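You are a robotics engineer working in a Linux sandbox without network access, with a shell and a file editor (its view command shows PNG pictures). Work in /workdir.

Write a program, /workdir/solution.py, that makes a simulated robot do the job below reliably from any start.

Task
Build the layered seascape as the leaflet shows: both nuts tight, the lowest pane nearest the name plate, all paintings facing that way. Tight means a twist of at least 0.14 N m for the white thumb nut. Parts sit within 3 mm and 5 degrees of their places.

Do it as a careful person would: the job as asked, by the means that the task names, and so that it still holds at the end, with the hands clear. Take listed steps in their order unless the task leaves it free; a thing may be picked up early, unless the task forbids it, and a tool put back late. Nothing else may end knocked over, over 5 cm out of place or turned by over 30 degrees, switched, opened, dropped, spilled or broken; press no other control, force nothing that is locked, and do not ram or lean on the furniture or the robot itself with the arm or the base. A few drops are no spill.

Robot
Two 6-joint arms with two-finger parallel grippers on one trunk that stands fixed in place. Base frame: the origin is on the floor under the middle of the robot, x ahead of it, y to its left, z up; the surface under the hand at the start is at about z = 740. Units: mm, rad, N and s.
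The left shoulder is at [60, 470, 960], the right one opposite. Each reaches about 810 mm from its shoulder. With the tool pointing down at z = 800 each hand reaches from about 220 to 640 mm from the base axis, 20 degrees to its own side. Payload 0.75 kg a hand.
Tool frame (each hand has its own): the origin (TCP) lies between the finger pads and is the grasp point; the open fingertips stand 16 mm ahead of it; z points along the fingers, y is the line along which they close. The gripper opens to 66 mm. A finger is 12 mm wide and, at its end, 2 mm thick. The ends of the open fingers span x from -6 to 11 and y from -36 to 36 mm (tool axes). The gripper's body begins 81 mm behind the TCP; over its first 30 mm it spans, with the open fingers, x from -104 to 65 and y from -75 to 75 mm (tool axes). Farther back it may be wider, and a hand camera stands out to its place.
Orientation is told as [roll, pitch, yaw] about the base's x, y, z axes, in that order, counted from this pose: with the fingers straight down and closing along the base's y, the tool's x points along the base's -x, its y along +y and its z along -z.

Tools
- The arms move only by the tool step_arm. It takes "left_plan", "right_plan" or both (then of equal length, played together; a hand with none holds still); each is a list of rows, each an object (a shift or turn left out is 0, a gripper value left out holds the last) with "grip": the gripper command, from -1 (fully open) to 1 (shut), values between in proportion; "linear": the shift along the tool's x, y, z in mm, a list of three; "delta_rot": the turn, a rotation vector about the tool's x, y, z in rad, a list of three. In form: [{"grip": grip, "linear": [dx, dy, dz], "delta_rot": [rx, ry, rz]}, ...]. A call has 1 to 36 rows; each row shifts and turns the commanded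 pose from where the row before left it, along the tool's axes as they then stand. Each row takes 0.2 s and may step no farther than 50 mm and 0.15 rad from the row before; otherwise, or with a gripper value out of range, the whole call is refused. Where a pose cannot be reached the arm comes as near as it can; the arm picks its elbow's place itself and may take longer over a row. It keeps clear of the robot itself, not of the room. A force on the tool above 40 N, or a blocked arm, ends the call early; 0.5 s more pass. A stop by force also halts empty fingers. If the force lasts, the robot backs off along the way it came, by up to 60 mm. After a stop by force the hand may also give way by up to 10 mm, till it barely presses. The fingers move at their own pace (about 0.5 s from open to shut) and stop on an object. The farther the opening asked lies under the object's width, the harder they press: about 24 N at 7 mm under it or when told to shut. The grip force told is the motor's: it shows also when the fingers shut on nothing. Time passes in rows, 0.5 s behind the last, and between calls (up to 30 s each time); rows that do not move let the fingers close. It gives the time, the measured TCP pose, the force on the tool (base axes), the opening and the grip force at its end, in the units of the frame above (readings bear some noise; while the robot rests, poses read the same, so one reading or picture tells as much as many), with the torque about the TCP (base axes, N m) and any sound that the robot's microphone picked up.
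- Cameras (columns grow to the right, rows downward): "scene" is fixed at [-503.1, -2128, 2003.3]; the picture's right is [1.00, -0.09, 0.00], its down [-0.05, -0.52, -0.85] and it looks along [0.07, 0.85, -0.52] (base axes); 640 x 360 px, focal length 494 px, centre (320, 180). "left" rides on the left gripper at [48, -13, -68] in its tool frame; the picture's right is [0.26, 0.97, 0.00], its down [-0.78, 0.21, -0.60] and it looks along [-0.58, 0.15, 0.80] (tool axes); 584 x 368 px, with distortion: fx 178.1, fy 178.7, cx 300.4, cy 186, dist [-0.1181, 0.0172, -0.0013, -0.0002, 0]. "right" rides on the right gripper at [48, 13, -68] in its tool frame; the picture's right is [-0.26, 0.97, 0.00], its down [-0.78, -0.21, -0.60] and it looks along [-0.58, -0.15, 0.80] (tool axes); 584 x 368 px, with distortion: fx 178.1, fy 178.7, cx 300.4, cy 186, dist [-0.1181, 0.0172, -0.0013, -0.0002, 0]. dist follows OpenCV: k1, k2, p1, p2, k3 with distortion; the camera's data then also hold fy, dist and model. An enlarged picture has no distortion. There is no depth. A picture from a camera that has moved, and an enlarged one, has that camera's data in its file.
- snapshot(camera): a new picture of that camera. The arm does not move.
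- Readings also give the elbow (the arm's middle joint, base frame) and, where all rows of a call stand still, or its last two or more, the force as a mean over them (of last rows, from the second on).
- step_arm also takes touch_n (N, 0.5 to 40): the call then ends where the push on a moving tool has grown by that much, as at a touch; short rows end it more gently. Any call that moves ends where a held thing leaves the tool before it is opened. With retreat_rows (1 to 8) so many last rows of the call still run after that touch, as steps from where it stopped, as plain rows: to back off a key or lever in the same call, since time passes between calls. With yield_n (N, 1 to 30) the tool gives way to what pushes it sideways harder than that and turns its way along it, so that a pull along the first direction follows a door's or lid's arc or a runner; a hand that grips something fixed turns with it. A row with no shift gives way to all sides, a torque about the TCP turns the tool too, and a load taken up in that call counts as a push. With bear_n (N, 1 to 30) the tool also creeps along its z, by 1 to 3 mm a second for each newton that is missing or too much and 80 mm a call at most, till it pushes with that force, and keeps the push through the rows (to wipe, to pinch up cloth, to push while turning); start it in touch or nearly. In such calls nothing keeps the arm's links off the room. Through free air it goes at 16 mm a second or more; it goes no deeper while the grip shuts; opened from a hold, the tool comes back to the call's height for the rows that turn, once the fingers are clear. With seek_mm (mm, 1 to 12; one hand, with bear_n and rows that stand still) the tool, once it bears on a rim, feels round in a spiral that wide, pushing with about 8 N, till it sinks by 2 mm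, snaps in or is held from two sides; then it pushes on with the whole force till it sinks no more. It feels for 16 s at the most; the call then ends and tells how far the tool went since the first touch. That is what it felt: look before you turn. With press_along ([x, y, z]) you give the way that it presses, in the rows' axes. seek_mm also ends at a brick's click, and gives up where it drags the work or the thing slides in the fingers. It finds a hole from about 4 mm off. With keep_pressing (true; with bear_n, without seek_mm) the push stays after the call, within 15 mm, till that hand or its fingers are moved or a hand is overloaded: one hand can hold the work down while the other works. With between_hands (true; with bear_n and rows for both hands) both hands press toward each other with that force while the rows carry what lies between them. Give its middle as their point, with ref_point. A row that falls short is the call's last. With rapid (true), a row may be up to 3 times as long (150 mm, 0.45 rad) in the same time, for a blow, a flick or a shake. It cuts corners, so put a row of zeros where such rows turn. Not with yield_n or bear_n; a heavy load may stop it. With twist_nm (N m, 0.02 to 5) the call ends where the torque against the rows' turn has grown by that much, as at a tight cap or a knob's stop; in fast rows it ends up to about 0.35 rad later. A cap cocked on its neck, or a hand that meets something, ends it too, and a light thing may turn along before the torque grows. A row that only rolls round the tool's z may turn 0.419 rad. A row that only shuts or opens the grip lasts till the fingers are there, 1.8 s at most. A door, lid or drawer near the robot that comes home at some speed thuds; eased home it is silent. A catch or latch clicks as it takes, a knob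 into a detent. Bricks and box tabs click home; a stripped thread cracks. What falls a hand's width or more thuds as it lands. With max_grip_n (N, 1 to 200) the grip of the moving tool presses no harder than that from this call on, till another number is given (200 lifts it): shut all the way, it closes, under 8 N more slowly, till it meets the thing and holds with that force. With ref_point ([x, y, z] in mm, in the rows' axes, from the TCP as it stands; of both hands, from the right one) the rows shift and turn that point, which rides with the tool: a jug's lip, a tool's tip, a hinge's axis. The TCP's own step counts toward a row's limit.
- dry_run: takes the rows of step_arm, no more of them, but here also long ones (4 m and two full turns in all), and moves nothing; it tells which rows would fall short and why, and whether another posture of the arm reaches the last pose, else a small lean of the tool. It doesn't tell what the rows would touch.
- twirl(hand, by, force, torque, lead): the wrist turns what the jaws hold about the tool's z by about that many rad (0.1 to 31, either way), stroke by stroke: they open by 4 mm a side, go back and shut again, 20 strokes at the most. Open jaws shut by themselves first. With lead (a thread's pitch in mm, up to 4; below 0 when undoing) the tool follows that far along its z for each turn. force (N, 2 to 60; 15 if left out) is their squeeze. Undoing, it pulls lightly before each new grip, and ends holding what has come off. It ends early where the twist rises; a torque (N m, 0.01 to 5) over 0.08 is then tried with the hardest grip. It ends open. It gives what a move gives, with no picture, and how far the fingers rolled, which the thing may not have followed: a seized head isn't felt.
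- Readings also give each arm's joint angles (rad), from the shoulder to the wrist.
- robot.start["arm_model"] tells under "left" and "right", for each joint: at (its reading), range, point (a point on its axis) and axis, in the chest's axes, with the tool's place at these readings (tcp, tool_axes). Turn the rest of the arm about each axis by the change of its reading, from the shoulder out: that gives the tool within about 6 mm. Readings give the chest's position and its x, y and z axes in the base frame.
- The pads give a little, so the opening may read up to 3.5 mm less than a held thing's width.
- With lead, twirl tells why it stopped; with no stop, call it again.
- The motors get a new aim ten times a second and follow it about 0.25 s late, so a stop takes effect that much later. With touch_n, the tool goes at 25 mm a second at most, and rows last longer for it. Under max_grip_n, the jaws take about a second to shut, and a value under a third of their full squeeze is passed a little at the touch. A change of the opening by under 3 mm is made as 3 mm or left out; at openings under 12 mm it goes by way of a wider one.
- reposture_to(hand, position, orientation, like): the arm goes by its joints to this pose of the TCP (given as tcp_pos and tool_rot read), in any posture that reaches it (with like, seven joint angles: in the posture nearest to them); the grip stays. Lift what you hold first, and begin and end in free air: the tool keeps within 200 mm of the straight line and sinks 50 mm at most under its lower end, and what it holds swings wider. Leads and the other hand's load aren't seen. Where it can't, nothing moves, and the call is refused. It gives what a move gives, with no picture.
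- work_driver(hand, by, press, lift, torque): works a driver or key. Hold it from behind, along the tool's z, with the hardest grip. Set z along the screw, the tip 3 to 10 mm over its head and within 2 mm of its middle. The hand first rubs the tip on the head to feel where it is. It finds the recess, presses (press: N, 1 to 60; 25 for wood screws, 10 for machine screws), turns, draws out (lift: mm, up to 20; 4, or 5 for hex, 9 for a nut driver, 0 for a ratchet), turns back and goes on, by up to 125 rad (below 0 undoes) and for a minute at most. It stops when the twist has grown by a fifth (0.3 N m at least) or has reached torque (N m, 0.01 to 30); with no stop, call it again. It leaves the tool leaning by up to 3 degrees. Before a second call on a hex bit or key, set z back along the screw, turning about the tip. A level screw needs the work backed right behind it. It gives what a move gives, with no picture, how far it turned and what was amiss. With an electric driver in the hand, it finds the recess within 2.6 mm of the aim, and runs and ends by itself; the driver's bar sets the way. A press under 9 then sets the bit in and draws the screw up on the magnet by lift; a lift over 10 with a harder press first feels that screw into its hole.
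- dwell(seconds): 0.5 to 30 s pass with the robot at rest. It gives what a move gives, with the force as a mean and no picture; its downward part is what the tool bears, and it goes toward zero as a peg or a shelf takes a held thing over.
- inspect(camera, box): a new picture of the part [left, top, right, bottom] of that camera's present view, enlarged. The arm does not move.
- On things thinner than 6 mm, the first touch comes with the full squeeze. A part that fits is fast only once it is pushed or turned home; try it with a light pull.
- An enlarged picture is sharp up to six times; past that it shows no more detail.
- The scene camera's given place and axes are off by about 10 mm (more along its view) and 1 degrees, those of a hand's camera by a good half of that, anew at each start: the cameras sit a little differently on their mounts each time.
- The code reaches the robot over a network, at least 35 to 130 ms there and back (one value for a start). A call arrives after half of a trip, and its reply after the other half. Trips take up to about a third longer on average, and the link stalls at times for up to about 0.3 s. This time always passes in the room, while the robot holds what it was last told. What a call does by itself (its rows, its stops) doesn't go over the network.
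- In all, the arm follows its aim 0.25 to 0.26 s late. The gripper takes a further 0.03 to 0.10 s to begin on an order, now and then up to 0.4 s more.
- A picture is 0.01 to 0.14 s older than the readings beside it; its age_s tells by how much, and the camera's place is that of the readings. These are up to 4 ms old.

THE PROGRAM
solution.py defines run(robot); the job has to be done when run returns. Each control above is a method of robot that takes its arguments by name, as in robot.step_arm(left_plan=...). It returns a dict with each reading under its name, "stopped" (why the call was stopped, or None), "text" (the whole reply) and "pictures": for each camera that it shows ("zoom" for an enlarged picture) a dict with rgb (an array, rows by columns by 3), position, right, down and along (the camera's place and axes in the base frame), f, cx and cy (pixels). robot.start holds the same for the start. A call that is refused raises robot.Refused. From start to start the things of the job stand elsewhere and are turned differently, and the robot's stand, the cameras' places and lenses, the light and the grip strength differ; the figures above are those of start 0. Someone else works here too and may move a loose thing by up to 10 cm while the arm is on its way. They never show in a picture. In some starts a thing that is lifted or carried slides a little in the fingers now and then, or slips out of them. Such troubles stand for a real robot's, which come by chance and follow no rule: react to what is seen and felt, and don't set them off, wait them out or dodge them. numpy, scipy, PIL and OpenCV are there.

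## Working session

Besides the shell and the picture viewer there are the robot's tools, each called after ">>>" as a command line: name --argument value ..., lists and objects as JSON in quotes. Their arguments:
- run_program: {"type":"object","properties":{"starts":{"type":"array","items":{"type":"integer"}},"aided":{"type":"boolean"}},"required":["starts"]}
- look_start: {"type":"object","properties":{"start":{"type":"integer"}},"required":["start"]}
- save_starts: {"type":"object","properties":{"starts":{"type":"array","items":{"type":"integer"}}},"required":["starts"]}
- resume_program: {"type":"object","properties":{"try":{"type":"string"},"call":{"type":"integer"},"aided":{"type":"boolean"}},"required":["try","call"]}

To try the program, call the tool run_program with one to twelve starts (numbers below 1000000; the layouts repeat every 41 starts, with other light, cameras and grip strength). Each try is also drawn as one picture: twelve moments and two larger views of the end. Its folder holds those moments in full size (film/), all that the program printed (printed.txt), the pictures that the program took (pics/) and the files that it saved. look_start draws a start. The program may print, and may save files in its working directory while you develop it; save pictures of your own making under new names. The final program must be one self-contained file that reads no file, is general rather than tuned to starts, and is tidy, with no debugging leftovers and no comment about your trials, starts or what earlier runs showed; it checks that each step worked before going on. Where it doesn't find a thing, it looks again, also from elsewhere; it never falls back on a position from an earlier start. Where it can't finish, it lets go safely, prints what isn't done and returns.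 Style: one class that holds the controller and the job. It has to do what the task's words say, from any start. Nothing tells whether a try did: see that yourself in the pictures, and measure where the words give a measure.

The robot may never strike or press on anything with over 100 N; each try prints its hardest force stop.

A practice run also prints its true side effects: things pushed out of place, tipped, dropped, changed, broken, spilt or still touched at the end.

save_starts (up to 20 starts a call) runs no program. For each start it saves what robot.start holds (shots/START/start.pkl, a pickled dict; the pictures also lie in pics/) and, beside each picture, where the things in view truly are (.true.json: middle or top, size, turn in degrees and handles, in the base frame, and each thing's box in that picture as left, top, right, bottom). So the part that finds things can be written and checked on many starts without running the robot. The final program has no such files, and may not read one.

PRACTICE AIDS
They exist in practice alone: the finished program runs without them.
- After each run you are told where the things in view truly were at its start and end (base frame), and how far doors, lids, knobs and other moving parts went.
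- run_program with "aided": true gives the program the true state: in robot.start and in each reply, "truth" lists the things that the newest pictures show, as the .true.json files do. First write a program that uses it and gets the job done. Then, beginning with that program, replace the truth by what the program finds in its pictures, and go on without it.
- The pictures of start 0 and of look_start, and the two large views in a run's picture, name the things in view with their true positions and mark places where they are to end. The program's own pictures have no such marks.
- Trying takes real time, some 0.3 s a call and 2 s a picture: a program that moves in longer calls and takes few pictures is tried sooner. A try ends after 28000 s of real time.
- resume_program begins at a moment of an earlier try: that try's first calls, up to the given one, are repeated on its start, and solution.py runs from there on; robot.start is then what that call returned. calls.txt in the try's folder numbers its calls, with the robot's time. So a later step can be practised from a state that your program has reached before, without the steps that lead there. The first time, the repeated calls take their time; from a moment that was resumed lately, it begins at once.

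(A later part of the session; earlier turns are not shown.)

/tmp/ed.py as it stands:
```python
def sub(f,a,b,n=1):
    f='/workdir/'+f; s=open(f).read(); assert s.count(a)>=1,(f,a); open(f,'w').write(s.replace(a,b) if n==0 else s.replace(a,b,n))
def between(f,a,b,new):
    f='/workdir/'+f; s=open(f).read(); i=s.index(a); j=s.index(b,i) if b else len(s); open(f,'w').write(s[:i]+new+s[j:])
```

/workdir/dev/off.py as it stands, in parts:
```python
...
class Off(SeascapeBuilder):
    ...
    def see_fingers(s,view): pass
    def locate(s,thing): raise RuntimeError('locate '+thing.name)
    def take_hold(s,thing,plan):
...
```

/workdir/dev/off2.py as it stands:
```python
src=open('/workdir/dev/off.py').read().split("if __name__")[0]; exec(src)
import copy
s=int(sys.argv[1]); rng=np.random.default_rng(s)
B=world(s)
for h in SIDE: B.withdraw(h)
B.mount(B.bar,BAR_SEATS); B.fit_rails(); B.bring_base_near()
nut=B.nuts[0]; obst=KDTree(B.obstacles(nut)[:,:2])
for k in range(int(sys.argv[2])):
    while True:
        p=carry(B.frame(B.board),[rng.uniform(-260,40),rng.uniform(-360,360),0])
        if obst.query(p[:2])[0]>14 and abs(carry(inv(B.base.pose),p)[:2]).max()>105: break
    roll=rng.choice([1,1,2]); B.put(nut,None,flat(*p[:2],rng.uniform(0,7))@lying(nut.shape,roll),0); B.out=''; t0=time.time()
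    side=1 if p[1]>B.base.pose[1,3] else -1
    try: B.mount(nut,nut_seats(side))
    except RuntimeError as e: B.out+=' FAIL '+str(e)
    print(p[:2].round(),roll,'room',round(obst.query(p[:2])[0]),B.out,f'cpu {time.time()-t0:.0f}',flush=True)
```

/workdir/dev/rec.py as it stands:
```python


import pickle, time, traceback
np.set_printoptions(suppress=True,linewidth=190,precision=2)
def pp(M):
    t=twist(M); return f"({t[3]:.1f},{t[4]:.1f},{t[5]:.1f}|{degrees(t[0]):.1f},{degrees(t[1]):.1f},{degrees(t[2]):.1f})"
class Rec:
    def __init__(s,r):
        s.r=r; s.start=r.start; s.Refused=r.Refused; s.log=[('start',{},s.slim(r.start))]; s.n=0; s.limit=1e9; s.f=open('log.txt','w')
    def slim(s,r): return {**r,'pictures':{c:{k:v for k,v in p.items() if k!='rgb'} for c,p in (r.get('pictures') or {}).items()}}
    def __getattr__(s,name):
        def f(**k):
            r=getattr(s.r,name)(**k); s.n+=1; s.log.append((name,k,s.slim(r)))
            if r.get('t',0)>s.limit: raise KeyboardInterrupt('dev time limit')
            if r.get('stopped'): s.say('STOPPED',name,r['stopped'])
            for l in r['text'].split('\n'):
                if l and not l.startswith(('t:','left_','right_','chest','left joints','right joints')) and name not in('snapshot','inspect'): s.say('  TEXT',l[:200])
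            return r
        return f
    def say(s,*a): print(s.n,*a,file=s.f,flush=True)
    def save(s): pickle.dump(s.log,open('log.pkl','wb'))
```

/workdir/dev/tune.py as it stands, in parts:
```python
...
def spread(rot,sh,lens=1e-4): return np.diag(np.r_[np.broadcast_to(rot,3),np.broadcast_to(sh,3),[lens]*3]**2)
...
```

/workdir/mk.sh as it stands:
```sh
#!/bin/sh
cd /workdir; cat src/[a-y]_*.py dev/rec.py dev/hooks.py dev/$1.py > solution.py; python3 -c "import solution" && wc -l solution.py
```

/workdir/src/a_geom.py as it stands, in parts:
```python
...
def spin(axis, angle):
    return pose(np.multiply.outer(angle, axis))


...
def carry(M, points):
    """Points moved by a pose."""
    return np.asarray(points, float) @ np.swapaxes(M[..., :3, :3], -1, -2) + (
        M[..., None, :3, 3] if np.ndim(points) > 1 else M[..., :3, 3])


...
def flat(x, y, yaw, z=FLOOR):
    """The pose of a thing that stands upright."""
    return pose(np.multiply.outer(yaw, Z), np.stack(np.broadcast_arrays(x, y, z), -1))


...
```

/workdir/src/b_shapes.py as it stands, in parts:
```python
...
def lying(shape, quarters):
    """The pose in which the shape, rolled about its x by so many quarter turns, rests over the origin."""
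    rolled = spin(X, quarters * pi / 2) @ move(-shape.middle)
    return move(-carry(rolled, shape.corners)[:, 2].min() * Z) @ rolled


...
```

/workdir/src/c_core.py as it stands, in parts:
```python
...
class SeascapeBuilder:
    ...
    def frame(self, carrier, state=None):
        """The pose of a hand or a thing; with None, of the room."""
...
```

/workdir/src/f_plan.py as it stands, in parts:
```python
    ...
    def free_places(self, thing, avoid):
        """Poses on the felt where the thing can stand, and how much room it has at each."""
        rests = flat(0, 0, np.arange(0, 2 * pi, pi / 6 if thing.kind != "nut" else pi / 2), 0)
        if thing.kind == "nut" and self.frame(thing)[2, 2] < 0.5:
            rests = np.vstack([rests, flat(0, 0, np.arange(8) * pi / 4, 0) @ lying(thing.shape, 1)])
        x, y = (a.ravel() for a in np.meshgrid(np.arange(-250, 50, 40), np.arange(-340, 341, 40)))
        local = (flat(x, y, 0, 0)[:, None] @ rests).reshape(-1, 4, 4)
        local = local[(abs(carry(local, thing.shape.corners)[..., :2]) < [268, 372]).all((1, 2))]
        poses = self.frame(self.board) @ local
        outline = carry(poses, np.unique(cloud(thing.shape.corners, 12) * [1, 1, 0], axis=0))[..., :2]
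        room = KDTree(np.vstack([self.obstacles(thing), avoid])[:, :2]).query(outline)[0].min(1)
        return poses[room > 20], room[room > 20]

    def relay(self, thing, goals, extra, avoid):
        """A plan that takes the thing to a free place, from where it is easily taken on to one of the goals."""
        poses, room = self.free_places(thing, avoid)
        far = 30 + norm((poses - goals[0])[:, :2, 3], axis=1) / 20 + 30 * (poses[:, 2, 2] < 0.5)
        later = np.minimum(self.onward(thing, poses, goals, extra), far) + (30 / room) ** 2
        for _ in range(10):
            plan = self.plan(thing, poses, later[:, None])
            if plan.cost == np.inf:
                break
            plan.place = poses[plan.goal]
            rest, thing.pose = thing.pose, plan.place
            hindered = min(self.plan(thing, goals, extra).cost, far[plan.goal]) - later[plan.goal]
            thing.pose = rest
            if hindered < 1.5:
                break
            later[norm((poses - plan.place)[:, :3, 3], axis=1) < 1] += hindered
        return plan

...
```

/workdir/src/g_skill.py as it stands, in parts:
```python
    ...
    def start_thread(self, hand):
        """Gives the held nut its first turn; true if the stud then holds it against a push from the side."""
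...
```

```bash
cd /workdir && cat > /tmp/e2.py <<'EOF'
exec(open('/tmp/ed.py').read())
between('src/f_plan.py','''        rests = flat(0, 0, np.arange(0, 2 * pi''','''        poses = self.frame(self.board) @ local''','''        def spread(rests, step):
            x, y = (a.ravel() for a in np.meshgrid(np.arange(-250, 50, step), np.arange(-340, 341, step)))
            return (flat(x, y, 0, 0)[:, None] @ rests.reshape(-1, 4, 4)).reshape(-1, 4, 4)
        local = spread(spin(Z, np.arange(0, 2 * pi, pi / 2 if thing.kind == "nut" else pi / 6)), 40)
        if thing.kind == "nut" and self.frame(thing)[2, 2] < 0.5:
            sides = lying(thing.shape, 1) @ spin(Z, np.arange(3) * pi / 3)
            local = np.vstack([local, spread(spin(Z, np.arange(8) * pi / 4)[:, None] @ sides, 68),
                               spread(spin(Z, np.arange(4) * pi / 2) @ lying(thing.shape, 2), 68)])
        local = local[(abs(carry(local, thing.shape.corners)[..., :2]) < [268, 372]).all((1, 2))]
''')
sub('src/f_plan.py','''        far = 30 + norm((poses - goals[0])[:, :2, 3], axis=1) / 20 + 30 * (poses[:, 2, 2] < 0.5)
''','''        far = 60 - 30 * poses[:, 2, 2] + norm((poses - goals[0])[:, :2, 3], axis=1) / 20
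        extra = np.minimum(extra, 25)
''')
sub('src/f_plan.py','''"""Poses on the felt where the thing can stand, and how much room it has at each."""''','''"""Poses on the felt where the thing can stand or a fallen nut can lie, and how much room it has at each."""''')
sub('dev/off.py','''    def locate(s,thing)''','''    def start_thread(s,hand): return True
    def locate(s,thing)''')
EOF
python3 /tmp/e2.py; export OMP_NUM_THREADS=1; (timeout 500 python3 dev/off2.py 2 14 > /tmp/o1.txt 2>&1 &  timeout 500 python3 dev/off2.py 11 14 > /tmp/o2.txt 2>&1; wait); cat /tmp/o1.txt /tmp/o2.txt | cut -c1-170
```

```text
[ 366. -103.] 1 room 36  nut:r28/15>(304,-168) nut:r27/0>(307,-162) nut:r27/15>(307,-162) nut:r27/15>(307,-162) nut:r27/15>(307,-162) nut:r27/15>(307,-162) nut:r27/15>(30
[468. 207.] 2 room 60  nut:l103/30>(366,178) nut:l50/45>(357,178) nut:l12/34>(538,222) nut:l0/0 cpu 28
[ 305. -120.] 1 room 53  nut:r27/42>(458,-138) nut:r0/0 cpu 4
[478. 379.] 1 room 23  nut:l58/21>(434,169) nut:l27/15>(443,178) nut:l3/42>(378,182) nut:l0/0 cpu 42
[ 405. -183.] 1 room 44  sand:r-0/8 WAY nut:r3/42>(378,-138) nut:r0/0 cpu 4
[555. 240.] 1 room 52  ligh:l-0/8 WAY nut:l28/30>(443,178) nut:l3/42>(378,182) nut:l0/0 cpu 14
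[565.  21.] 1 room 59  nut:l32/30>(443,178) nut:l10/34>(298,-218) nut:r0/0 cpu 12
[ 319. -173.] 2 room 26  nut:r40/45>(304,-168) nut:r29/0>(511,-230) nut:r29/0>(511,-298) nut:r29/0>(511,-298) nut:r29/0>(511,-298) nut:r29/0>(511,-298) nut:r29/0>(511,-29
[547.  -3.] 1 room 64  nut:l48/34>(378,182) nut:l2/32>(298,-138) nut:r0/0 cpu 7
[ 314. -286.] 2 room 28  nut:r36/45>(310,-156) nut:r3/42>(421,-158) nut:r0/0 cpu 8
[ 490. -178.] 2 room 59  nut:r98/30>(369,-155) nut:r33/45>(298,-354) nut:r17/44>(301,-160) nut:r0/0 cpu 30
[522. 107.] 1 room 57  nut:l32/0>(304,184) nut:l30/15>(301,191) nut:l29/0>(304,184) nut:l30/15>(301,191) nut:l29/0>(304,184) nut:l30/15>(301,191) nut:l29/0>(304,184) nut:
[447. 329.] 1 room 34  nut:l48/15>(509,120) nut:l38/0>(304,184) nut:l30/15>(301,191) nut:l29/0>(304,184) nut:l30/15>(301,191) nut:l29/0>(304,184) nut:l30/15>(301,191) nut
[355. 199.] 2 room 23  boat:l-0/8 WAY nut:l89/45>(501,61) nut:r43/42>(421,-158) nut:r3/32>(295,160) nut:l0/0 cpu 27
[ 431. -178.] 2 room 61  nut:r60/45>(304,-351) nut:r5/42>(301,-200) nut:r0/0 cpu 17
[558. -66.] 1 room 68  nut:r46/21>(300,-147) nut:r3/34>(421,-158) nut:r0/0 cpu 8
[ 350. -130.] 1 room 52  nut:r27/15>(514,-152) nut:r2/42>(301,-160) nut:r0/0 cpu 7
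```

```bash
cd /workdir && sed -i 's/far = 60 - 30 \* poses\[:, 2, 2\]/far = 90 - 60 * poses[:, 2, 2]/; s/extra = np.minimum(extra, 25)/extra = np.minimum(extra, 50)/' src/f_plan.py; export OMP_NUM_THREADS=1; (timeout 500 python3 dev/off2.py 2 14 > /tmp/o1.txt 2>&1 &  timeout 500 python3 dev/off2.py 11 14 > /tmp/o2.txt 2>&1; wait); cat /tmp/o1.txt /tmp/o2.txt | cut -c1-150
```

```text
[ 366. -103.] 1 room 36  nut:r30/42>(458,-138) nut:r0/0 cpu 5
[468. 207.] 2 room 60  nut:l163/30>(366,178) nut:l75/45>(357,178) nut:l12/34>(538,222) nut:l0/0 cpu 26
[ 305. -120.] 1 room 53  nut:r27/42>(458,-138) nut:r0/0 cpu 4
[478. 379.] 1 room 23  nut:l83/21>(434,169) nut:l52/15>(443,178) nut:l3/42>(378,182) nut:l0/0 cpu 38
[ 405. -183.] 1 room 44  sand:r-0/8 WAY nut:r3/42>(378,-138) nut:r0/0 cpu 4
[555. 240.] 1 room 52  ligh:l-0/8 WAY nut:l53/30>(443,178) nut:l3/42>(378,182) nut:l0/0 cpu 13
[565.  21.] 1 room 59  nut:l57/30>(443,178) nut:l10/34>(298,-218) nut:r0/0 cpu 11
[ 319. -173.] 2 room 26  nut:r65/45>(304,-168) nut:r37/37>(298,-218) nut:r0/0 cpu 21
[547.  -3.] 1 room 64  nut:l64/34>(378,182) nut:l2/32>(298,-138) nut:r0/0 cpu 6
[537.  41.] 2 room 55  nut:l158/30>(366,178) nut:l75/45>(357,178) nut:l12/34>(538,222) nut:l0/0 cpu 27
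[539. -41.] 2 room 56  nut:r73/45>(304,-168) nut:r37/37>(298,-218) nut:r0/0 cpu 18
[518. -25.] 2 room 36  nut:r182/30>(366,-162) nut:r62/45>(298,-221) nut:r17/44>(418,-178) nut:r0/0 cpu 34
[294. 282.] 1 room 28  surf:l-0/8 WAY nut:l27/37>(378,262) nut:l0/0 cpu 4
[513.  96.] 1 room 31  nut:l58/0>(502,169) nut:l18/34>(418,222) nut:l0/0 cpu 13
[ 314. -286.] 2 room 28  nut:r61/45>(310,-156) nut:r3/42>(421,-158) nut:r0/0 cpu 8
[ 490. -178.] 2 room 59  nut:r158/30>(369,-155) nut:r58/45>(298,-354) nut:r17/44>(301,-160) nut:r0/0 cpu 30
[522. 107.] 1 room 57  nut:l57/0>(304,184) nut:l55/15>(301,191) nut:l54/0>(304,184) nut:l55/15>(301,191) nut:l54/0>(304,184) nut:l55/15>(301,191) nut:
[447. 329.] 1 room 34  nut:l73/15>(509,120) nut:l63/0>(304,184) nut:l55/15>(301,191) nut:l54/0>(304,184) nut:l55/15>(301,191) nut:l54/0>(304,184) nut:
[355. 199.] 2 room 23  boat:l-0/8 WAY nut:l114/45>(501,61) nut:r59/42>(539,-36) nut:r5/32>(295,160) nut:l0/0 cpu 24
[ 431. -178.] 2 room 61  nut:r85/45>(304,-351) nut:r5/42>(301,-200) nut:r0/0 cpu 14
[558. -66.] 1 room 68  nut:r71/21>(300,-147) nut:r3/34>(421,-158) nut:r0/0 cpu 7
[ 350. -130.] 1 room 52  nut:r52/15>(514,-152) nut:r2/42>(301,-160) nut:r0/0 cpu 7
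[558. 127.] 2 room 65  nut:l165/30>(431,186) nut:l160/30>(431,186) nut:l160/30>(431,186) nut:l160/30>(431,186) nut:l160/30>(431,186) nut:l160/30>(431,
[330. 338.] 1 room 22  nut:l4/50>(415,162) nut:l0/0 cpu 4
[ 501. -337.] 1 room 28  nut:r24/59>(301,-160) nut:r0/0 cpu 5
[ 467. -155.] 1 room 77  nut:r52/0>(514,-152) nut:r2/42>(301,-160) nut:r0/0 cpu 6
[ 319. -255.] 1 room 23  nut:r11/42>(301,-160) nut:r0/0 cpu 4
[ 433. -286.] 1 room 19  nut:r19/37>(341,-159) nut:r0/0 cpu 6
```

```bash
cd /workdir && sed -i 's/far = 90 - 60 \* poses\[:, 2, 2\]/far = 150 - 120 * poses[:, 2, 2]/; s/extra = np.minimum(extra, 50)/extra = np.minimum(extra, 100)/' src/f_plan.py; export OMP_NUM_THREADS=1; (timeout 560 python3 dev/off.py $(seq 0 19) > /tmp/o1.txt 2>&1 &  timeout 560 python3 dev/off.py $(seq 20 39) > /tmp/o2.txt 2>&1; wait); cat /tmp/o1.txt /tmp/o2.txt | sed -E 's/ (sand|surf|wave|boat|ligh|hill|suns|rail|base):[lr]-?[0-4]\/[0-9]+//g' | cut -c1-200
```

```text
0 >(355,-30) nut:r0/8>(355,-150) nut:l1/8>(355,170) home(427,15) nut:r0/0 nut:l0/0 suns:l7/48 sim 799 cpu 12
1 >(353,81) home(426,7) nut:r0/0 nut:l0/0 sim 742 cpu 7
2  nut:l1/32>(298,-138) nut:l11/0>(298,182) home(400,27) nut:r0/0 nut:l0/0 sim 753 cpu 34
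3  nut:r0/8>(297,-149) home(384,16) nut:r0/0 nut:l1/0 sim 725 cpu 8
4  ligh:l5/48 !reach360[0.8 0.3 2.1 1.8 0.2 1.2] home(438,12) nut:r0/0 nut:l0/0 suns:l10/56 sim 715 cpu 6
5  hill:r5/40 WAY nut:r13/32>(358,-170) home(427,11) nut:r0/0 nut:l0/0 suns:l5/40 sim 770 cpu 11
6  home(416,24) nut:r0/0 nut:l1/0 sim 699 cpu 6
7  home(434,11) nut:r0/0 nut:l0/0 sim 696 cpu 6
8  rail:l8/40>(305,40) home(392,10) nut:r1/0 nut:l1/0 sim 720 cpu 9
9  nut:l0/8>(303,272) nut:l1/8>(382,275) home(381,90) nut:l0/0 nut:l0/0 sim 725 cpu 10
10  WAY nut:r19/40>(348,-158) home(423,6) nut:l0/0 nut:r0/0 suns:l10/56 sim 755 cpu 15
11  home(385,12) nut:r0/0 nut:l2/0 sim 688 cpu 6
12 >(355,90) home(427,15) nut:r0/0 nut:l0/0 suns:l7/48 sim 754 cpu 7
13  nut:l2/32>(341,-129) nut:l3/8>(341,151) home(428,11) nut:r0/0 nut:l0/0 sim 763 cpu 12
14  rail:r12/8>(343,-75) nut:l3/32>(343,-115) home(430,10) nut:r0/0 nut:l0/0 sim 764 cpu 13
15  home(422,15) nut:r0/0 nut:l0/0 sim 696 cpu 6
16  home(382,-0) nut:r1/0 nut:l7/0 sim 687 cpu 6
17  nut:r4/24>(284,-113) nut:l0/16>(259,247) home(375,54) nut:r0/0 nut:l0/0 sim 725 cpu 11
18  rail:l6/8>(298,-38) rail:r8/48 home(458,-81) home(386,-20) nut:r0/0 nut:l1/0 sim 755 cpu 8
19  WAY home(392,10) nut:l0/0 nut:r18/0 sim 741 cpu 30
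20  nut:l0/8>(332,321) nut:l1/8>(492,321) home(364,106) nut:l0/0 nut:l0/0 sim 726 cpu 9
21  home(372,-5) nut:r0/0 nut:l0/0 sim 702 cpu 6
22  home(390,12) nut:r0/0 nut:l0/0 sim 692 cpu 6
23  nut:l2/8>(303,187) home(392,34) nut:r0/0 nut:l0/0 sim 739 cpu 11
24  ligh:l9/40>(435,-110) nut:r0/8>(355,-150) nut:l1/0>(435,370) home(455,75) home(427,15) nut:r0/0 nut:l0/0 suns:l7/48 sim 814 cpu 16
25  nut:l1/16>(303,159) home(390,19) nut:r0/0 nut:l0/0 sim 718 cpu 8
26  home(424,20) nut:r1/0 nut:l0/0 suns:l6/40 sim 708 cpu 6
27  WAY home(385,12) nut:l1/0 nut:r17/0 sim 727 cpu 33
28  nut:l0/8>(259,221) home(370,51) nut:r0/0 nut:l0/0 sim 693 cpu 8
29  nut:r1/8>(305,-160) home(392,10) nut:r0/0 nut:l0/0 sim 740 cpu 10
30  nut:l0/16>(255,0) nut:l3/24>(255,120) home(435,-20) nut:r0/0 nut:l0/0 sim 740 cpu 13
31  rail:r6/48 nut:l1/8>(500,172) home(370,25) nut:r0/0 nut:l0/0 sim 728 cpu 9
32  nut:r1/24>(361,-176) home(429,10) nut:r0/0 nut:l0/0 suns:l6/48 sim 732 cpu 9
33  home(405,5) nut:r0/0 nut:l0/0 sim 693 cpu 6
34  nut:r2/24>(301,-158) home(388,7) nut:r0/0 nut:l2/0 sim 731 cpu 10
35  ligh:l6/24>(354,-46) nut:l1/8>(354,154) home(426,14) nut:r0/0 nut:l0/0 suns:l7/48 sim 759 cpu 9
36 >(350,22) nut:l1/16>(350,182) home(437,12) nut:r0/0 nut:l0/0 suns:l5/40 sim 776 cpu 11
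37  nut:l1/0>(432,372) home(452,77) home(424,17) nut:r0/0 nut:l0/0 suns:l6/40 sim 762 cpu 10
38  nut:l5/42>(299,149) home(386,14) nut:r0/0 nut:l0/0 sim 727 cpu 8
39 >(356,84) rail:r6/24>(356,-116) nut:r2/16>(356,-156) nut:l7/0>(356,164) home(428,9) nut:r0/0 nut:l0/0 suns:l7/48 sim 818 cpu 19
```

```bash
cd /workdir && ./mk.sh j1
```

```text
1903 solution.py
```

>>> run_program --starts '[123,125,128,132,133,137,141,142,147,153,161,162]' --aided true

```text
start 123: the program ran to its end; ended at 1213 s after 697 calls; force stops 0; side effects: none; picture: runs/024_start123/film.png
truly, at the start (base frame, mm): seascape base middle [535.0, 30.0, 778.0], turned -90.0 degrees; light bar middle [388.0, 13.0, 758.0], turned 10.0 degrees; notched rail middle [545.0, 169.0, 763.0], turned 90.0 degrees; notched rail middle [544.0, -144.0, 763.0], turned 91.0 degrees; sand pane middle [405.0, -245.0, 775.0], turned -90.0 degrees; surf pane middle [390.0, 305.0, 781.0], turned -90.0 degrees; wave pane middle [515.0, -245.0, 787.0], turned -90.0 degrees; boat pane middle [475.0, 305.0, 793.0], turned -90.0 degrees; lighthouse pane middle [560.0, 305.0, 799.0], turned -90.0 degrees; hill pane middle [630.0, -265.0, 805.0], turned -90.0 degrees; sunset pane middle [653.0, 325.0, 811.0], turned -90.0 degrees; white thumb nut middle [466.0, -101.0, 759.0], turned 167.0 degrees; white thumb nut middle [422.0, 285.0, 759.0], turned -178.0 degrees; seascape board middle [605.0, 30.0, 751.0], turned -90.0 degrees
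truly, at the end (base frame, mm): seascape base middle [429.0, 18.0, 778.0], turned -94.0 degrees; light bar middle [428.0, 18.0, 771.0], turned 86.0 degrees; notched rail middle [434.0, 84.0, 785.0], turned 86.0 degrees; notched rail middle [424.0, -47.0, 785.0], turned -94.0 degrees; sand pane middle [363.0, 23.0, 806.0], turned -94.0 degrees; surf pane middle [385.0, 22.0, 812.0], turned -95.0 degrees; wave pane middle [407.0, 21.0, 818.0], turned -94.0 degrees; boat pane middle [427.0, 19.0, 824.0], turned -94.0 degrees; lighthouse pane middle [444.0, 26.0, 842.0], turned -94.0 degrees; hill pane middle [476.0, 16.0, 836.0], turned -94.0 degrees; sunset pane middle [655.0, 325.0, 811.0], turned -90.0 degrees; white thumb nut middle [423.0, -53.0, 807.0], turned -26.0 degrees; white thumb nut middle [434.0, 90.0, 807.0], turned -83.0 degrees; seascape board middle [605.0, 30.0, 751.0], turned -90.0 degrees; blue glass block middle [625.0, 478.0, 751.0], turned 75.0 degrees; seascape leaflet middle [777.0, 30.0, 883.0], turned -90.0 degrees
Traceback (most recent call last):
  File "solution.py", line 1871, in g
    r.say(name.upper(),*[getattr(x,'name',x) for x in a if isinstance(x,str) or hasattr(x,'name')]); out=f(s,*a,**k)
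                                                                                                         ~^^^^^^^^^^
  File "solution.py", line 1694, in stage
    raise RuntimeError(f"no hand can take the {thing.name} to its place")
RuntimeError: no hand can take the hill pane to its place

start 125: the program ran to its end; ended at 1109 s after 640 calls; force stops 0; side effects: none; picture: runs/024_start125/film.png
truly, at the start (base frame, mm): seascape base middle [477.0, 42.0, 778.0], turned -90.0 degrees; light bar middle [327.0, 42.0, 758.0], turned 0.0 degrees; notched rail middle [487.0, 182.0, 763.0], turned 90.0 degrees; notched rail middle [488.0, -97.0, 763.0], turned -90.0 degrees; sand pane middle [348.0, -233.0, 775.0], turned -90.0 degrees; surf pane middle [332.0, 317.0, 781.0], turned -90.0 degrees; wave pane middle [458.0, -233.0, 787.0], turned -90.0 degrees; boat pane middle [417.0, 317.0, 793.0], turned -90.0 degrees; lighthouse pane middle [502.0, 317.0, 799.0], turned -90.0 degrees; hill pane middle [573.0, -252.0, 805.0], turned -90.0 degrees; sunset pane middle [594.0, 338.0, 811.0], turned -90.0 degrees; white thumb nut middle [284.0, 162.0, 759.0], turned 100.0 degrees; white thumb nut middle [469.0, 320.0, 759.0], turned -176.0 degrees; seascape board middle [547.0, 42.0, 751.0], turned -90.0 degrees
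truly, at the end (base frame, mm): seascape base middle [420.0, 30.0, 778.0], turned -94.0 degrees; light bar middle [420.0, 30.0, 771.0], turned 86.0 degrees; notched rail middle [424.0, 95.0, 785.0], turned 86.0 degrees; notched rail middle [415.0, -36.0, 785.0], turned -94.0 degrees; sand pane middle [354.0, 35.0, 806.0], turned -94.0 degrees; surf pane middle [376.0, 33.0, 812.0], turned -94.0 degrees; wave pane middle [398.0, 31.0, 818.0], turned -94.0 degrees; boat pane middle [419.0, 30.0, 824.0], turned -94.0 degrees; lighthouse pane middle [440.0, 28.0, 830.0], turned -94.0 degrees; hill pane middle [464.0, 26.0, 836.0], turned -94.0 degrees; sunset pane middle [485.0, 25.0, 842.0], turned -94.0 degrees; white thumb nut middle [415.0, -41.0, 807.0], turned 20.0 degrees; white thumb nut middle [425.0, 101.0, 807.0], turned -83.0 degrees; teal t-shirt middle [473.0, -570.0, 770.0], its own corners (two of the hem, then the upper outer ends) [[396.0, -549.0, 742.0], [462.0, -599.0, 745.0], [461.0, -656.0, 741.0], [418.0, -481.0, 741.0]], the middle of its top edge [572.0, -595.0, 749.0], 18% lying open; blue glass block middle [575.0, 528.0, 751.0], turned 75.0 degrees

start 128: the program ran to its end; ended at 918 s after 517 calls; force stops 0; side effects: none; picture: runs/024_start128/film.png
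truly, at the start (base frame, mm): seascape base middle [535.0, 13.0, 778.0], turned -89.0 degrees; light bar middle [376.0, -80.0, 758.0], turned -164.0 degrees; notched rail middle [478.0, 180.0, 763.0], turned 85.0 degrees; notched rail middle [548.0, -126.0, 763.0], turned -89.0 degrees; sand pane middle [410.0, -264.0, 775.0], turned -89.0 degrees; surf pane middle [385.0, 285.0, 781.0], turned -89.0 degrees; wave pane middle [520.0, -262.0, 787.0], turned -89.0 degrees; boat pane middle [470.0, 287.0, 793.0], turned -89.0 degrees; lighthouse pane middle [555.0, 288.0, 799.0], turned -89.0 degrees; hill pane middle [635.0, -280.0, 805.0], turned -89.0 degrees; sunset pane middle [648.0, 310.0, 811.0], turned -89.0 degrees; white thumb nut middle [706.0, -221.0, 759.0], turned -53.0 degrees; white thumb nut middle [343.0, 210.0, 759.0], turned 65.0 degrees; seascape board middle [605.0, 14.0, 751.0], turned -89.0 degrees
truly, at the end (base frame, mm): seascape base middle [427.0, 26.0, 778.0], turned -92.0 degrees; light bar middle [427.0, 26.0, 771.0], turned -92.0 degrees; notched rail middle [429.0, 91.0, 785.0], turned 88.0 degrees; notched rail middle [425.0, -39.0, 785.0], turned -92.0 degrees; sand pane middle [362.0, 29.0, 806.0], turned -92.0 degrees; surf pane middle [383.0, 28.0, 812.0], turned -92.0 degrees; wave pane middle [405.0, 27.0, 818.0], turned -92.0 degrees; boat pane middle [427.0, 26.0, 824.0], turned -92.0 degrees; lighthouse pane middle [449.0, 25.0, 830.0], turned -92.0 degrees; hill pane middle [471.0, 24.0, 836.0], turned -92.0 degrees; sunset pane middle [493.0, 24.0, 842.0], turned -92.0 degrees; white thumb nut middle [424.0, -45.0, 807.0], turned 176.0 degrees; white thumb nut middle [430.0, 98.0, 807.0], turned -24.0 degrees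; teal t-shirt middle [524.0, -620.0, 770.0], its own corners (two of the hem, then the upper outer ends) [[446.0, -599.0, 742.0], [512.0, -649.0, 745.0], [511.0, -706.0, 741.0], [468.0, -531.0, 741.0]], the middle of its top edge [622.0, -645.0, 749.0], 18% lying open; blue glass block middle [625.0, 478.0, 751.0], turned 75.0 degrees

start 132: the program ran to its end; ended at 892 s after 559 calls; force stops 0; side effects: none; picture: runs/024_start132/film.png
truly, at the start (base frame, mm): seascape base middle [486.0, 139.0, 778.0], turned -88.0 degrees; light bar middle [337.0, 133.0, 758.0], turned 2.0 degrees; notched rail middle [491.0, 278.0, 763.0], turned 92.0 degrees; notched rail middle [502.0, 0.0, 763.0], turned -88.0 degrees; sand pane middle [367.0, -141.0, 775.0], turned -88.0 degrees; surf pane middle [332.0, 408.0, 781.0], turned -88.0 degrees; wave pane middle [477.0, -137.0, 787.0], turned -88.0 degrees; boat pane middle [416.0, 411.0, 793.0], turned -88.0 degrees; lighthouse pane middle [501.0, 414.0, 799.0], turned -88.0 degrees; hill pane middle [592.0, -153.0, 805.0], turned -88.0 degrees; sunset pane middle [593.0, 438.0, 811.0], turned -88.0 degrees; white thumb nut middle [288.0, 80.0, 759.0], turned -85.0 degrees; white thumb nut middle [358.0, 14.0, 759.0], turned 51.0 degrees; seascape board middle [556.0, 141.0, 751.0], turned -88.0 degrees; seascape leaflet middle [728.0, 148.0, 883.0], turned -88.0 degrees
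truly, at the end (base frame, mm): seascape base middle [395.0, 131.0, 778.0], turned -88.0 degrees; light bar middle [395.0, 131.0, 771.0], turned -88.0 degrees; notched rail middle [392.0, 196.0, 785.0], turned 93.0 degrees; notched rail middle [398.0, 66.0, 785.0], turned -88.0 degrees; sand pane middle [329.0, 128.0, 806.0], turned -87.0 degrees; surf pane middle [351.0, 129.0, 812.0], turned -87.0 degrees; wave pane middle [373.0, 130.0, 818.0], turned -87.0 degrees; boat pane middle [395.0, 131.0, 824.0], turned -87.0 degrees; lighthouse pane middle [415.0, 132.0, 830.0], turned -87.0 degrees; hill pane middle [439.0, 133.0, 836.0], turned -87.0 degrees; sunset pane middle [463.0, 134.0, 842.0], turned -87.0 degrees; white thumb nut middle [398.0, 60.0, 807.0], turned -123.0 degrees; white thumb nut middle [392.0, 202.0, 807.0], turned 57.0 degrees; teal t-shirt middle [474.0, -470.0, 770.0], its own corners (two of the hem, then the upper outer ends) [[396.0, -449.0, 742.0], [462.0, -499.0, 745.0], [461.0, -556.0, 741.0], [418.0, -381.0, 741.0]], the middle of its top edge [572.0, -495.0, 749.0], 18% lying open; seascape board middle [556.0, 141.0, 751.0], turned -88.0 degrees

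start 133: the program ran to its end; ended at 821 s after 470 calls; force stops 0; side effects: none; picture: runs/024_start133/film.png
truly, at the start (base frame, mm): seascape base middle [530.0, 19.0, 778.0], turned -91.0 degrees; light bar middle [351.0, 5.0, 758.0], turned -172.0 degrees; notched rail middle [542.0, 158.0, 763.0], turned 89.0 degrees; notched rail middle [538.0, -121.0, 763.0], turned -91.0 degrees; sand pane middle [396.0, -254.0, 775.0], turned -91.0 degrees; surf pane middle [389.0, 296.0, 781.0], turned -91.0 degrees; wave pane middle [506.0, -256.0, 787.0], turned -91.0 degrees; boat pane middle [474.0, 295.0, 793.0], turned -91.0 degrees; lighthouse pane middle [559.0, 293.0, 799.0], turned -91.0 degrees; hill pane middle [621.0, -278.0, 805.0], turned -91.0 degrees; sunset pane middle [652.0, 312.0, 811.0], turned -91.0 degrees; white thumb nut middle [542.0, -239.0, 759.0], turned 33.0 degrees; white thumb nut middle [434.0, 206.0, 759.0], turned -133.0 degrees; seascape board middle [600.0, 18.0, 751.0], turned -91.0 degrees
truly, at the end (base frame, mm): seascape base middle [429.0, 6.0, 778.0], turned -94.0 degrees; light bar middle [429.0, 6.0, 771.0], turned -94.0 degrees; notched rail middle [434.0, 71.0, 785.0], turned 86.0 degrees; notched rail middle [424.0, -59.0, 785.0], turned -94.0 degrees; sand pane middle [363.0, 11.0, 806.0], turned -94.0 degrees; surf pane middle [385.0, 9.0, 812.0], turned -94.0 degrees; wave pane middle [407.0, 7.0, 818.0], turned -95.0 degrees; boat pane middle [429.0, 6.0, 824.0], turned -94.0 degrees; lighthouse pane middle [451.0, 4.0, 830.0], turned -94.0 degrees; hill pane middle [472.0, 2.0, 836.0], turned -94.0 degrees; sunset pane middle [654.0, 312.0, 811.0], turned -91.0 degrees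; white thumb nut middle [423.0, -66.0, 807.0], turned 43.0 degrees; white thumb nut middle [434.0, 77.0, 807.0], turned -46.0 degrees; blue glass block middle [625.0, 478.0, 751.0], turned 75.0 degrees; blue glass block middle [708.0, 477.0, 751.0], turned -100.0 degrees; green glass block middle [622.0, 593.0, 751.0], turned -15.0 degrees
Traceback (most recent call last):
  File "solution.py", line 1871, in g
    r.say(name.upper(),*[getattr(x,'name',x) for x in a if isinstance(x,str) or hasattr(x,'name')]); out=f(s,*a,**k)
                                                                                                         ~^^^^^^^^^^
  File "solution.py", line 1694, in stage
    raise RuntimeError(f"no hand can take the {thing.name} to its place")
RuntimeError: no hand can take the sunset pane to its place

start 137: the program ran to its end; ended at 858 s after 505 calls; force stops 0; side effects: none; picture: runs/024_start137/film.png
truly, at the start (base frame, mm): seascape base middle [523.0, 25.0, 778.0], turned -90.0 degrees; light bar middle [354.0, 41.0, 758.0], turned 167.0 degrees; notched rail middle [533.0, 165.0, 763.0], turned 90.0 degrees; notched rail middle [537.0, -215.0, 763.0], turned -2.0 degrees; sand pane middle [393.0, -250.0, 775.0], turned -90.0 degrees; surf pane middle [377.0, 300.0, 781.0], turned -90.0 degrees; wave pane middle [503.0, -250.0, 787.0], turned -90.0 degrees; boat pane middle [462.0, 300.0, 793.0], turned -90.0 degrees; lighthouse pane middle [547.0, 300.0, 799.0], turned -90.0 degrees; hill pane middle [618.0, -270.0, 805.0], turned -90.0 degrees; sunset pane middle [640.0, 320.0, 811.0], turned -90.0 degrees; white thumb nut middle [372.0, 148.0, 759.0], turned -7.0 degrees; white thumb nut middle [409.0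, 204.0, 759.0], turned 140.0 degrees; seascape board middle [593.0, 25.0, 751.0], turned -90.0 degrees; seascape leaflet middle [764.0, 26.0, 883.0], turned -90.0 degrees
truly, at the end (base frame, mm): seascape base middle [428.0, 29.0, 778.0], turned -91.0 degrees; light bar middle [428.0, 29.0, 771.0], turned -91.0 degrees; notched rail middle [429.0, 94.0, 785.0], turned 89.0 degrees; notched rail middle [428.0, -37.0, 785.0], turned -91.0 degrees; sand pane middle [362.0, 29.0, 806.0], turned -91.0 degrees; surf pane middle [384.0, 29.0, 812.0], turned -91.0 degrees; wave pane middle [406.0, 29.0, 818.0], turned -91.0 degrees; boat pane middle [428.0, 29.0, 824.0], turned -91.0 degrees; lighthouse pane middle [448.0, 28.0, 830.0], turned -90.0 degrees; hill pane middle [472.0, 28.0, 836.0], turned -90.0 degrees; sunset pane middle [642.0, 320.0, 811.0], turned -90.0 degrees; white thumb nut middle [428.0, -43.0, 807.0], turned 85.0 degrees; white thumb nut middle [429.0, 100.0, 807.0], turned -42.0 degrees; blue glass block middle [625.0, 478.0, 751.0], turned 75.0 degrees; blue glass block middle [708.0, 477.0, 751.0], turned -100.0 degrees; green glass block middle [622.0, 593.0, 751.0], turned -15.0 degrees
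Traceback (most recent call last):
  File "solution.py", line 1871, in g
    r.say(name.upper(),*[getattr(x,'name',x) for x in a if isinstance(x,str) or hasattr(x,'name')]); out=f(s,*a,**k)
                                                                                                         ~^^^^^^^^^^
  File "solution.py", line 1694, in stage
    raise RuntimeError(f"no hand can take the {thing.name} to its place")
RuntimeError: no hand can take the sunset pane to its place

start 141: the program ran to its end; ended at 1103 s after 643 calls; force stops 0; side effects: none; picture: runs/024_start141/film.png
truly, at the start (base frame, mm): seascape base middle [508.0, -47.0, 778.0], turned -177.0 degrees; light bar middle [304.0, -105.0, 758.0], turned -3.0 degrees; notched rail middle [495.0, 117.0, 763.0], turned 89.0 degrees; notched rail middle [443.0, -177.0, 763.0], turned 92.0 degrees; sand pane middle [344.0, -294.0, 775.0], turned -91.0 degrees; surf pane middle [343.0, 256.0, 781.0], turned -91.0 degrees; wave pane middle [454.0, -297.0, 787.0], turned -91.0 degrees; boat pane middle [428.0, 254.0, 793.0], turned -91.0 degrees; lighthouse pane middle [513.0, 252.0, 799.0], turned -91.0 degrees; hill pane middle [569.0, -319.0, 805.0], turned -91.0 degrees; sunset pane middle [606.0, 270.0, 811.0], turned -91.0 degrees; white thumb nut middle [380.0, -279.0, 759.0], turned -171.0 degrees; white thumb nut middle [388.0, 326.0, 759.0], turned 110.0 degrees; seascape board middle [551.0, -24.0, 751.0], turned -91.0 degrees
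truly, at the end (base frame, mm): seascape base middle [392.0, -6.0, 778.0], turned -110.0 degrees; light bar middle [391.0, -6.0, 771.0], turned -110.0 degrees; notched rail middle [415.0, 55.0, 785.0], turned 70.0 degrees; notched rail middle [370.0, -68.0, 785.0], turned -110.0 degrees; sand pane middle [330.0, 16.0, 806.0], turned -110.0 degrees; surf pane middle [351.0, 9.0, 812.0], turned -110.0 degrees; wave pane middle [370.0, 2.0, 818.0], turned -110.0 degrees; boat pane middle [389.0, -11.0, 826.0], turned -110.0 degrees; lighthouse pane middle [415.0, -15.0, 830.0], turned -110.0 degrees; hill pane middle [570.0, -320.0, 805.0], turned -91.0 degrees; sunset pane middle [609.0, 269.0, 811.0], turned -91.0 degrees; white thumb nut middle [367.0, -73.0, 807.0], turned -163.0 degrees; white thumb nut middle [416.0, 61.0, 807.0], turned -162.0 degrees; seascape board middle [552.0, -24.0, 751.0], turned -91.0 degrees; seascape leaflet middle [723.0, -29.0, 883.0], turned -91.0 degrees; teal t-shirt middle [473.0, -670.0, 770.0], its own corners (two of the hem, then the upper outer ends) [[396.0, -649.0, 742.0], [462.0, -699.0, 745.0], [461.0, -756.0, 741.0], [418.0, -581.0, 741.0]], the middle of its top edge [572.0, -695.0, 749.0], 18% lying open
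Traceback (most recent call last):
  File "solution.py", line 1871, in g
    r.say(name.upper(),*[getattr(x,'name',x) for x in a if isinstance(x,str) or hasattr(x,'name')]); out=f(s,*a,**k)
                                                                                                         ~^^^^^^^^^^
  File "solution.py", line 1694, in stage
    raise RuntimeError(f"no hand can take the {thing.name} to its place")
RuntimeError: no hand can take the lighthouse pane to its place

start 142: the program ran to its end; ended at 1073 s after 657 calls; force stops 0; side effects: none; picture: runs/024_start142/film.png
truly, at the start (base frame, mm): seascape base middle [485.0, -20.0, 778.0], turned -90.0 degrees; light bar middle [313.0, -47.0, 758.0], turned 4.0 degrees; notched rail middle [495.0, 119.0, 763.0], turned 90.0 degrees; notched rail middle [495.0, -159.0, 763.0], turned -90.0 degrees; sand pane middle [355.0, -295.0, 775.0], turned -90.0 degrees; surf pane middle [340.0, 255.0, 781.0], turned -90.0 degrees; wave pane middle [465.0, -295.0, 787.0], turned -90.0 degrees; boat pane middle [425.0, 255.0, 793.0], turned -90.0 degrees; lighthouse pane middle [510.0, 255.0, 799.0], turned -90.0 degrees; hill pane middle [580.0, -315.0, 805.0], turned -90.0 degrees; sunset pane middle [602.0, 275.0, 811.0], turned -90.0 degrees; white thumb nut middle [417.0, 356.0, 759.0], turned -9.0 degrees; seascape board middle [555.0, -20.0, 751.0], turned -90.0 degrees; seascape leaflet middle [727.0, -20.0, 883.0], turned -90.0 degrees
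truly, at the end (base frame, mm): seascape base middle [392.0, -8.0, 778.0], turned -93.0 degrees; light bar middle [392.0, -8.0, 771.0], turned -93.0 degrees; notched rail middle [396.0, 57.0, 785.0], turned 87.0 degrees; notched rail middle [389.0, -73.0, 785.0], turned -93.0 degrees; sand pane middle [327.0, -4.0, 806.0], turned -93.0 degrees; surf pane middle [349.0, -5.0, 812.0], turned -93.0 degrees; wave pane middle [370.0, -7.0, 818.0], turned -93.0 degrees; boat pane middle [393.0, -8.0, 824.0], turned -93.0 degrees; lighthouse pane middle [415.0, -9.0, 830.0], turned -93.0 degrees; hill pane middle [435.0, -10.0, 836.0], turned -93.0 degrees; sunset pane middle [458.0, -11.0, 842.0], turned -93.0 degrees; white thumb nut middle [389.0, -79.0, 807.0], turned -99.0 degrees; white thumb nut middle [396.0, 63.0, 807.0], turned 153.0 degrees; blue glass block middle [575.0, 428.0, 751.0], turned 75.0 degrees; green glass block middle [572.0, 543.0, 751.0], turned -15.0 degrees

start 147: the program ran to its end; ended at 1031 s after 608 calls; force stops 0; side effects: none; picture: runs/024_start147/film.png
truly, at the start (base frame, mm): seascape base middle [433.0, 40.0, 778.0], turned 90.0 degrees; light bar middle [434.0, 278.0, 758.0], turned -10.0 degrees; notched rail middle [545.0, 169.0, 763.0], turned 90.0 degrees; notched rail middle [514.0, -133.0, 763.0], turned 85.0 degrees; sand pane middle [405.0, -245.0, 775.0], turned -90.0 degrees; surf pane middle [390.0, 305.0, 781.0], turned -90.0 degrees; wave pane middle [515.0, -245.0, 787.0], turned -90.0 degrees; boat pane middle [475.0, 305.0, 793.0], turned -90.0 degrees; lighthouse pane middle [560.0, 305.0, 799.0], turned -90.0 degrees; hill pane middle [630.0, -265.0, 805.0], turned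 -90.0 degrees; sunset pane middle [653.0, 325.0, 811.0], turned -90.0 degrees; white thumb nut middle [564.0, -221.0, 759.0], turned 149.0 degrees; white thumb nut middle [421.0, 167.0, 759.0], turned -38.0 degrees; seascape board middle [605.0, 30.0, 751.0], turned -90.0 degrees
truly, at the end (base frame, mm): seascape base middle [435.0, 24.0, 778.0], turned -85.0 degrees; light bar middle [435.0, 24.0, 771.0], turned 95.0 degrees; notched rail middle [441.0, -41.0, 785.0], turned -85.0 degrees; notched rail middle [429.0, 89.0, 785.0], turned 95.0 degrees; sand pane middle [369.0, 18.0, 806.0], turned -85.0 degrees; surf pane middle [391.0, 20.0, 812.0], turned -85.0 degrees; wave pane middle [413.0, 22.0, 818.0], turned -85.0 degrees; boat pane middle [435.0, 24.0, 824.0], turned -85.0 degrees; lighthouse pane middle [457.0, 26.0, 830.0], turned -85.0 degrees; hill pane middle [476.0, 28.0, 836.0], turned -85.0 degrees; sunset pane middle [501.0, 30.0, 842.0], turned -85.0 degrees; white thumb nut middle [442.0, -47.0, 807.0], turned 78.0 degrees; white thumb nut middle [428.0, 95.0, 807.0], turned 50.0 degrees; teal t-shirt middle [523.0, -620.0, 770.0], its own corners (two of the hem, then the upper outer ends) [[446.0, -599.0, 742.0], [512.0, -649.0, 745.0], [511.0, -706.0, 741.0], [468.0, -531.0, 741.0]], the middle of its top edge [622.0, -645.0, 749.0], 18% lying open; blue glass block middle [625.0, 478.0, 751.0], turned 75.0 degrees

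start 153: the program ran to its end; ended at 988 s after 617 calls; force stops 0; side effects: none; picture: runs/024_start153/film.png
truly, at the start (base frame, mm): seascape base middle [435.0, -20.0, 778.0], turned -90.0 degrees; light bar middle [307.0, -62.0, 758.0], turned -173.0 degrees; notched rail middle [445.0, 119.0, 763.0], turned 90.0 degrees; notched rail middle [445.0, -159.0, 763.0], turned -90.0 degrees; sand pane middle [305.0, -295.0, 775.0], turned -90.0 degrees; surf pane middle [290.0, 255.0, 781.0], turned -90.0 degrees; wave pane middle [415.0, -295.0, 787.0], turned -90.0 degrees; boat pane middle [375.0, 255.0, 793.0], turned -90.0 degrees; lighthouse pane middle [460.0, 255.0, 799.0], turned -90.0 degrees; hill pane middle [530.0, -315.0, 805.0], turned -90.0 degrees; sunset pane middle [553.0, 275.0, 811.0], turned -90.0 degrees; white thumb nut middle [271.0, 172.0, 759.0], turned -92.0 degrees; white thumb nut middle [401.0, 322.0, 759.0], turned -5.0 degrees; seascape board middle [505.0, -20.0, 751.0], turned -90.0 degrees; seascape leaflet middle [677.0, -20.0, 883.0], turned -90.0 degrees
truly, at the end (base frame, mm): seascape base middle [441.0, -7.0, 778.0], turned -97.0 degrees; light bar middle [440.0, -7.0, 771.0], turned -97.0 degrees; notched rail middle [449.0, 58.0, 785.0], turned 83.0 degrees; notched rail middle [433.0, -72.0, 785.0], turned -97.0 degrees; sand pane middle [376.0, 1.0, 806.0], turned -97.0 degrees; surf pane middle [397.0, -1.0, 812.0], turned -97.0 degrees; wave pane middle [419.0, -4.0, 818.0], turned -97.0 degrees; boat pane middle [441.0, -7.0, 824.0], turned -97.0 degrees; lighthouse pane middle [463.0, -9.0, 830.0], turned -97.0 degrees; hill pane middle [482.0, -12.0, 836.0], turned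 -97.0 degrees; sunset pane middle [506.0, -15.0, 842.0], turned -97.0 degrees; white thumb nut middle [449.0, 64.0, 807.0], turned -111.0 degrees; white thumb nut middle [432.0, -78.0, 807.0], turned 161.0 degrees; blue glass block middle [525.0, 428.0, 751.0], turned 75.0 degrees; green glass block middle [522.0, 543.0, 751.0], turned -15.0 degrees; blue glass block middle [608.0, 427.0, 751.0], turned -100.0 degrees

start 161: the program ran to its end; ended at 979 s after 610 calls; force stops 0; side effects: none; picture: runs/024_start161/film.png
truly, at the start (base frame, mm): seascape base middle [478.0, -31.0, 778.0], turned -90.0 degrees; light bar middle [317.0, -26.0, 758.0], turned -27.0 degrees; notched rail middle [487.0, 109.0, 763.0], turned 90.0 degrees; notched rail middle [489.0, -170.0, 763.0], turned -90.0 degrees; sand pane middle [349.0, -306.0, 775.0], turned -90.0 degrees; surf pane middle [332.0, 244.0, 781.0], turned -90.0 degrees; wave pane middle [459.0, -306.0, 787.0], turned -90.0 degrees; boat pane middle [417.0, 244.0, 793.0], turned -90.0 degrees; lighthouse pane middle [502.0, 244.0, 799.0], turned -90.0 degrees; hill pane middle [575.0, -325.0, 805.0], turned -90.0 degrees; sunset pane middle [594.0, 265.0, 811.0], turned -90.0 degrees; white thumb nut middle [324.0, -139.0, 759.0], turned -155.0 degrees; white thumb nut middle [386.0, 379.0, 750.0], turned 3.0 degrees; seascape board middle [548.0, -30.0, 751.0], turned -90.0 degrees; seascape leaflet middle [720.0, -29.0, 883.0], turned -90.0 degrees
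truly, at the end (base frame, mm): seascape base middle [385.0, 15.0, 778.0], turned -95.0 degrees; light bar middle [385.0, 15.0, 771.0], turned -95.0 degrees; notched rail middle [391.0, 80.0, 785.0], turned 85.0 degrees; notched rail middle [380.0, -51.0, 785.0], turned -95.0 degrees; sand pane middle [320.0, 20.0, 806.0], turned -95.0 degrees; surf pane middle [342.0, 18.0, 812.0], turned -95.0 degrees; wave pane middle [363.0, 16.0, 818.0], turned -94.0 degrees; boat pane middle [385.0, 15.0, 824.0], turned -95.0 degrees; lighthouse pane middle [407.0, 13.0, 830.0], turned -95.0 degrees; hill pane middle [429.0, 11.0, 836.0], turned -95.0 degrees; sunset pane middle [449.0, 9.0, 842.0], turned -95.0 degrees; white thumb nut middle [379.0, -57.0, 807.0], turned 124.0 degrees; white thumb nut middle [391.0, 86.0, 807.0], turned 159.0 degrees; blue glass block middle [575.0, 428.0, 751.0], turned 75.0 degrees; blue glass block middle [658.0, 427.0, 751.0], turned -100.0 degrees; teal t-shirt middle [473.0, -670.0, 770.0], its own corners (two of the hem, then the upper outer ends) [[396.0, -649.0, 742.0], [462.0, -699.0, 745.0], [461.0, -756.0, 741.0], [418.0, -581.0, 741.0]], the middle of its top edge [572.0, -695.0, 749.0], 18% lying open

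start 162: the program ran to its end; ended at 899 s after 483 calls; force stops 0; side effects: none; picture: runs/024_start162/film.png
truly, at the start (base frame, mm): seascape base middle [535.0, 25.0, 778.0], turned -90.0 degrees; light bar middle [407.0, -1.0, 758.0], turned 3.0 degrees; notched rail middle [423.0, 228.0, 763.0], turned -2.0 degrees; notched rail middle [475.0, -208.0, 763.0], turned -2.0 degrees; sand pane middle [406.0, -251.0, 775.0], turned -90.0 degrees; surf pane middle [388.0, 299.0, 781.0], turned -90.0 degrees; wave pane middle [516.0, -250.0, 787.0], turned -90.0 degrees; boat pane middle [473.0, 299.0, 793.0], turned -90.0 degrees; lighthouse pane middle [558.0, 300.0, 799.0], turned -90.0 degrees; hill pane middle [631.0, -270.0, 805.0], turned -90.0 degrees; sunset pane middle [651.0, 320.0, 811.0], turned -90.0 degrees; white thumb nut middle [573.0, -222.0, 759.0], turned 75.0 degrees; white thumb nut middle [525.0, 308.0, 759.0], turned 37.0 degrees; seascape board middle [605.0, 25.0, 751.0], turned -90.0 degrees
truly, at the end (base frame, mm): seascape base middle [424.0, 34.0, 778.0], turned -88.0 degrees; light bar middle [423.0, 35.0, 771.0], turned 92.0 degrees; notched rail middle [421.0, 100.0, 785.0], turned 93.0 degrees; notched rail middle [427.0, -31.0, 785.0], turned -88.0 degrees; sand pane middle [358.0, 31.0, 806.0], turned -87.0 degrees; surf pane middle [380.0, 32.0, 812.0], turned -87.0 degrees; wave pane middle [551.0, -247.0, 760.0], turned -86.0 degrees; boat pane middle [473.0, 299.0, 793.0], turned -90.0 degrees; lighthouse pane middle [555.0, 369.0, 799.0], turned -89.0 degrees; hill pane middle [631.0, -270.0, 805.0], turned -90.0 degrees; sunset pane middle [653.0, 320.0, 811.0], turned -90.0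 degrees; white thumb nut middle [427.0, -37.0, 807.0], turned 170.0 degrees; white thumb nut middle [421.0, 106.0, 807.0], turned -180.0 degrees; seascape board middle [605.0, 25.0, 751.0], turned -90.0 degrees; teal t-shirt middle [523.0, -620.0, 770.0], its own corners (two of the hem, then the upper outer ends) [[446.0, -599.0, 742.0], [512.0, -649.0, 745.0], [511.0, -706.0, 741.0], [468.0, -531.0, 741.0]], the middle of its top edge [622.0, -645.0, 749.0], 18% lying open; blue glass block middle [625.0, 478.0, 751.0], turned 75.0 degrees
Traceback (most recent call last):
  File "solution.py", line 1871, in g
    r.say(name.upper(),*[getattr(x,'name',x) for x in a if isinstance(x,str) or hasattr(x,'name')]); out=f(s,*a,**k)
                                                                                                         ~^^^^^^^^^^
  File "solution.py", line 1721, in mount
    raise RuntimeError(f"the {thing.name} doesn't go into its place")
RuntimeError: the wave pane doesn't go into its place
```

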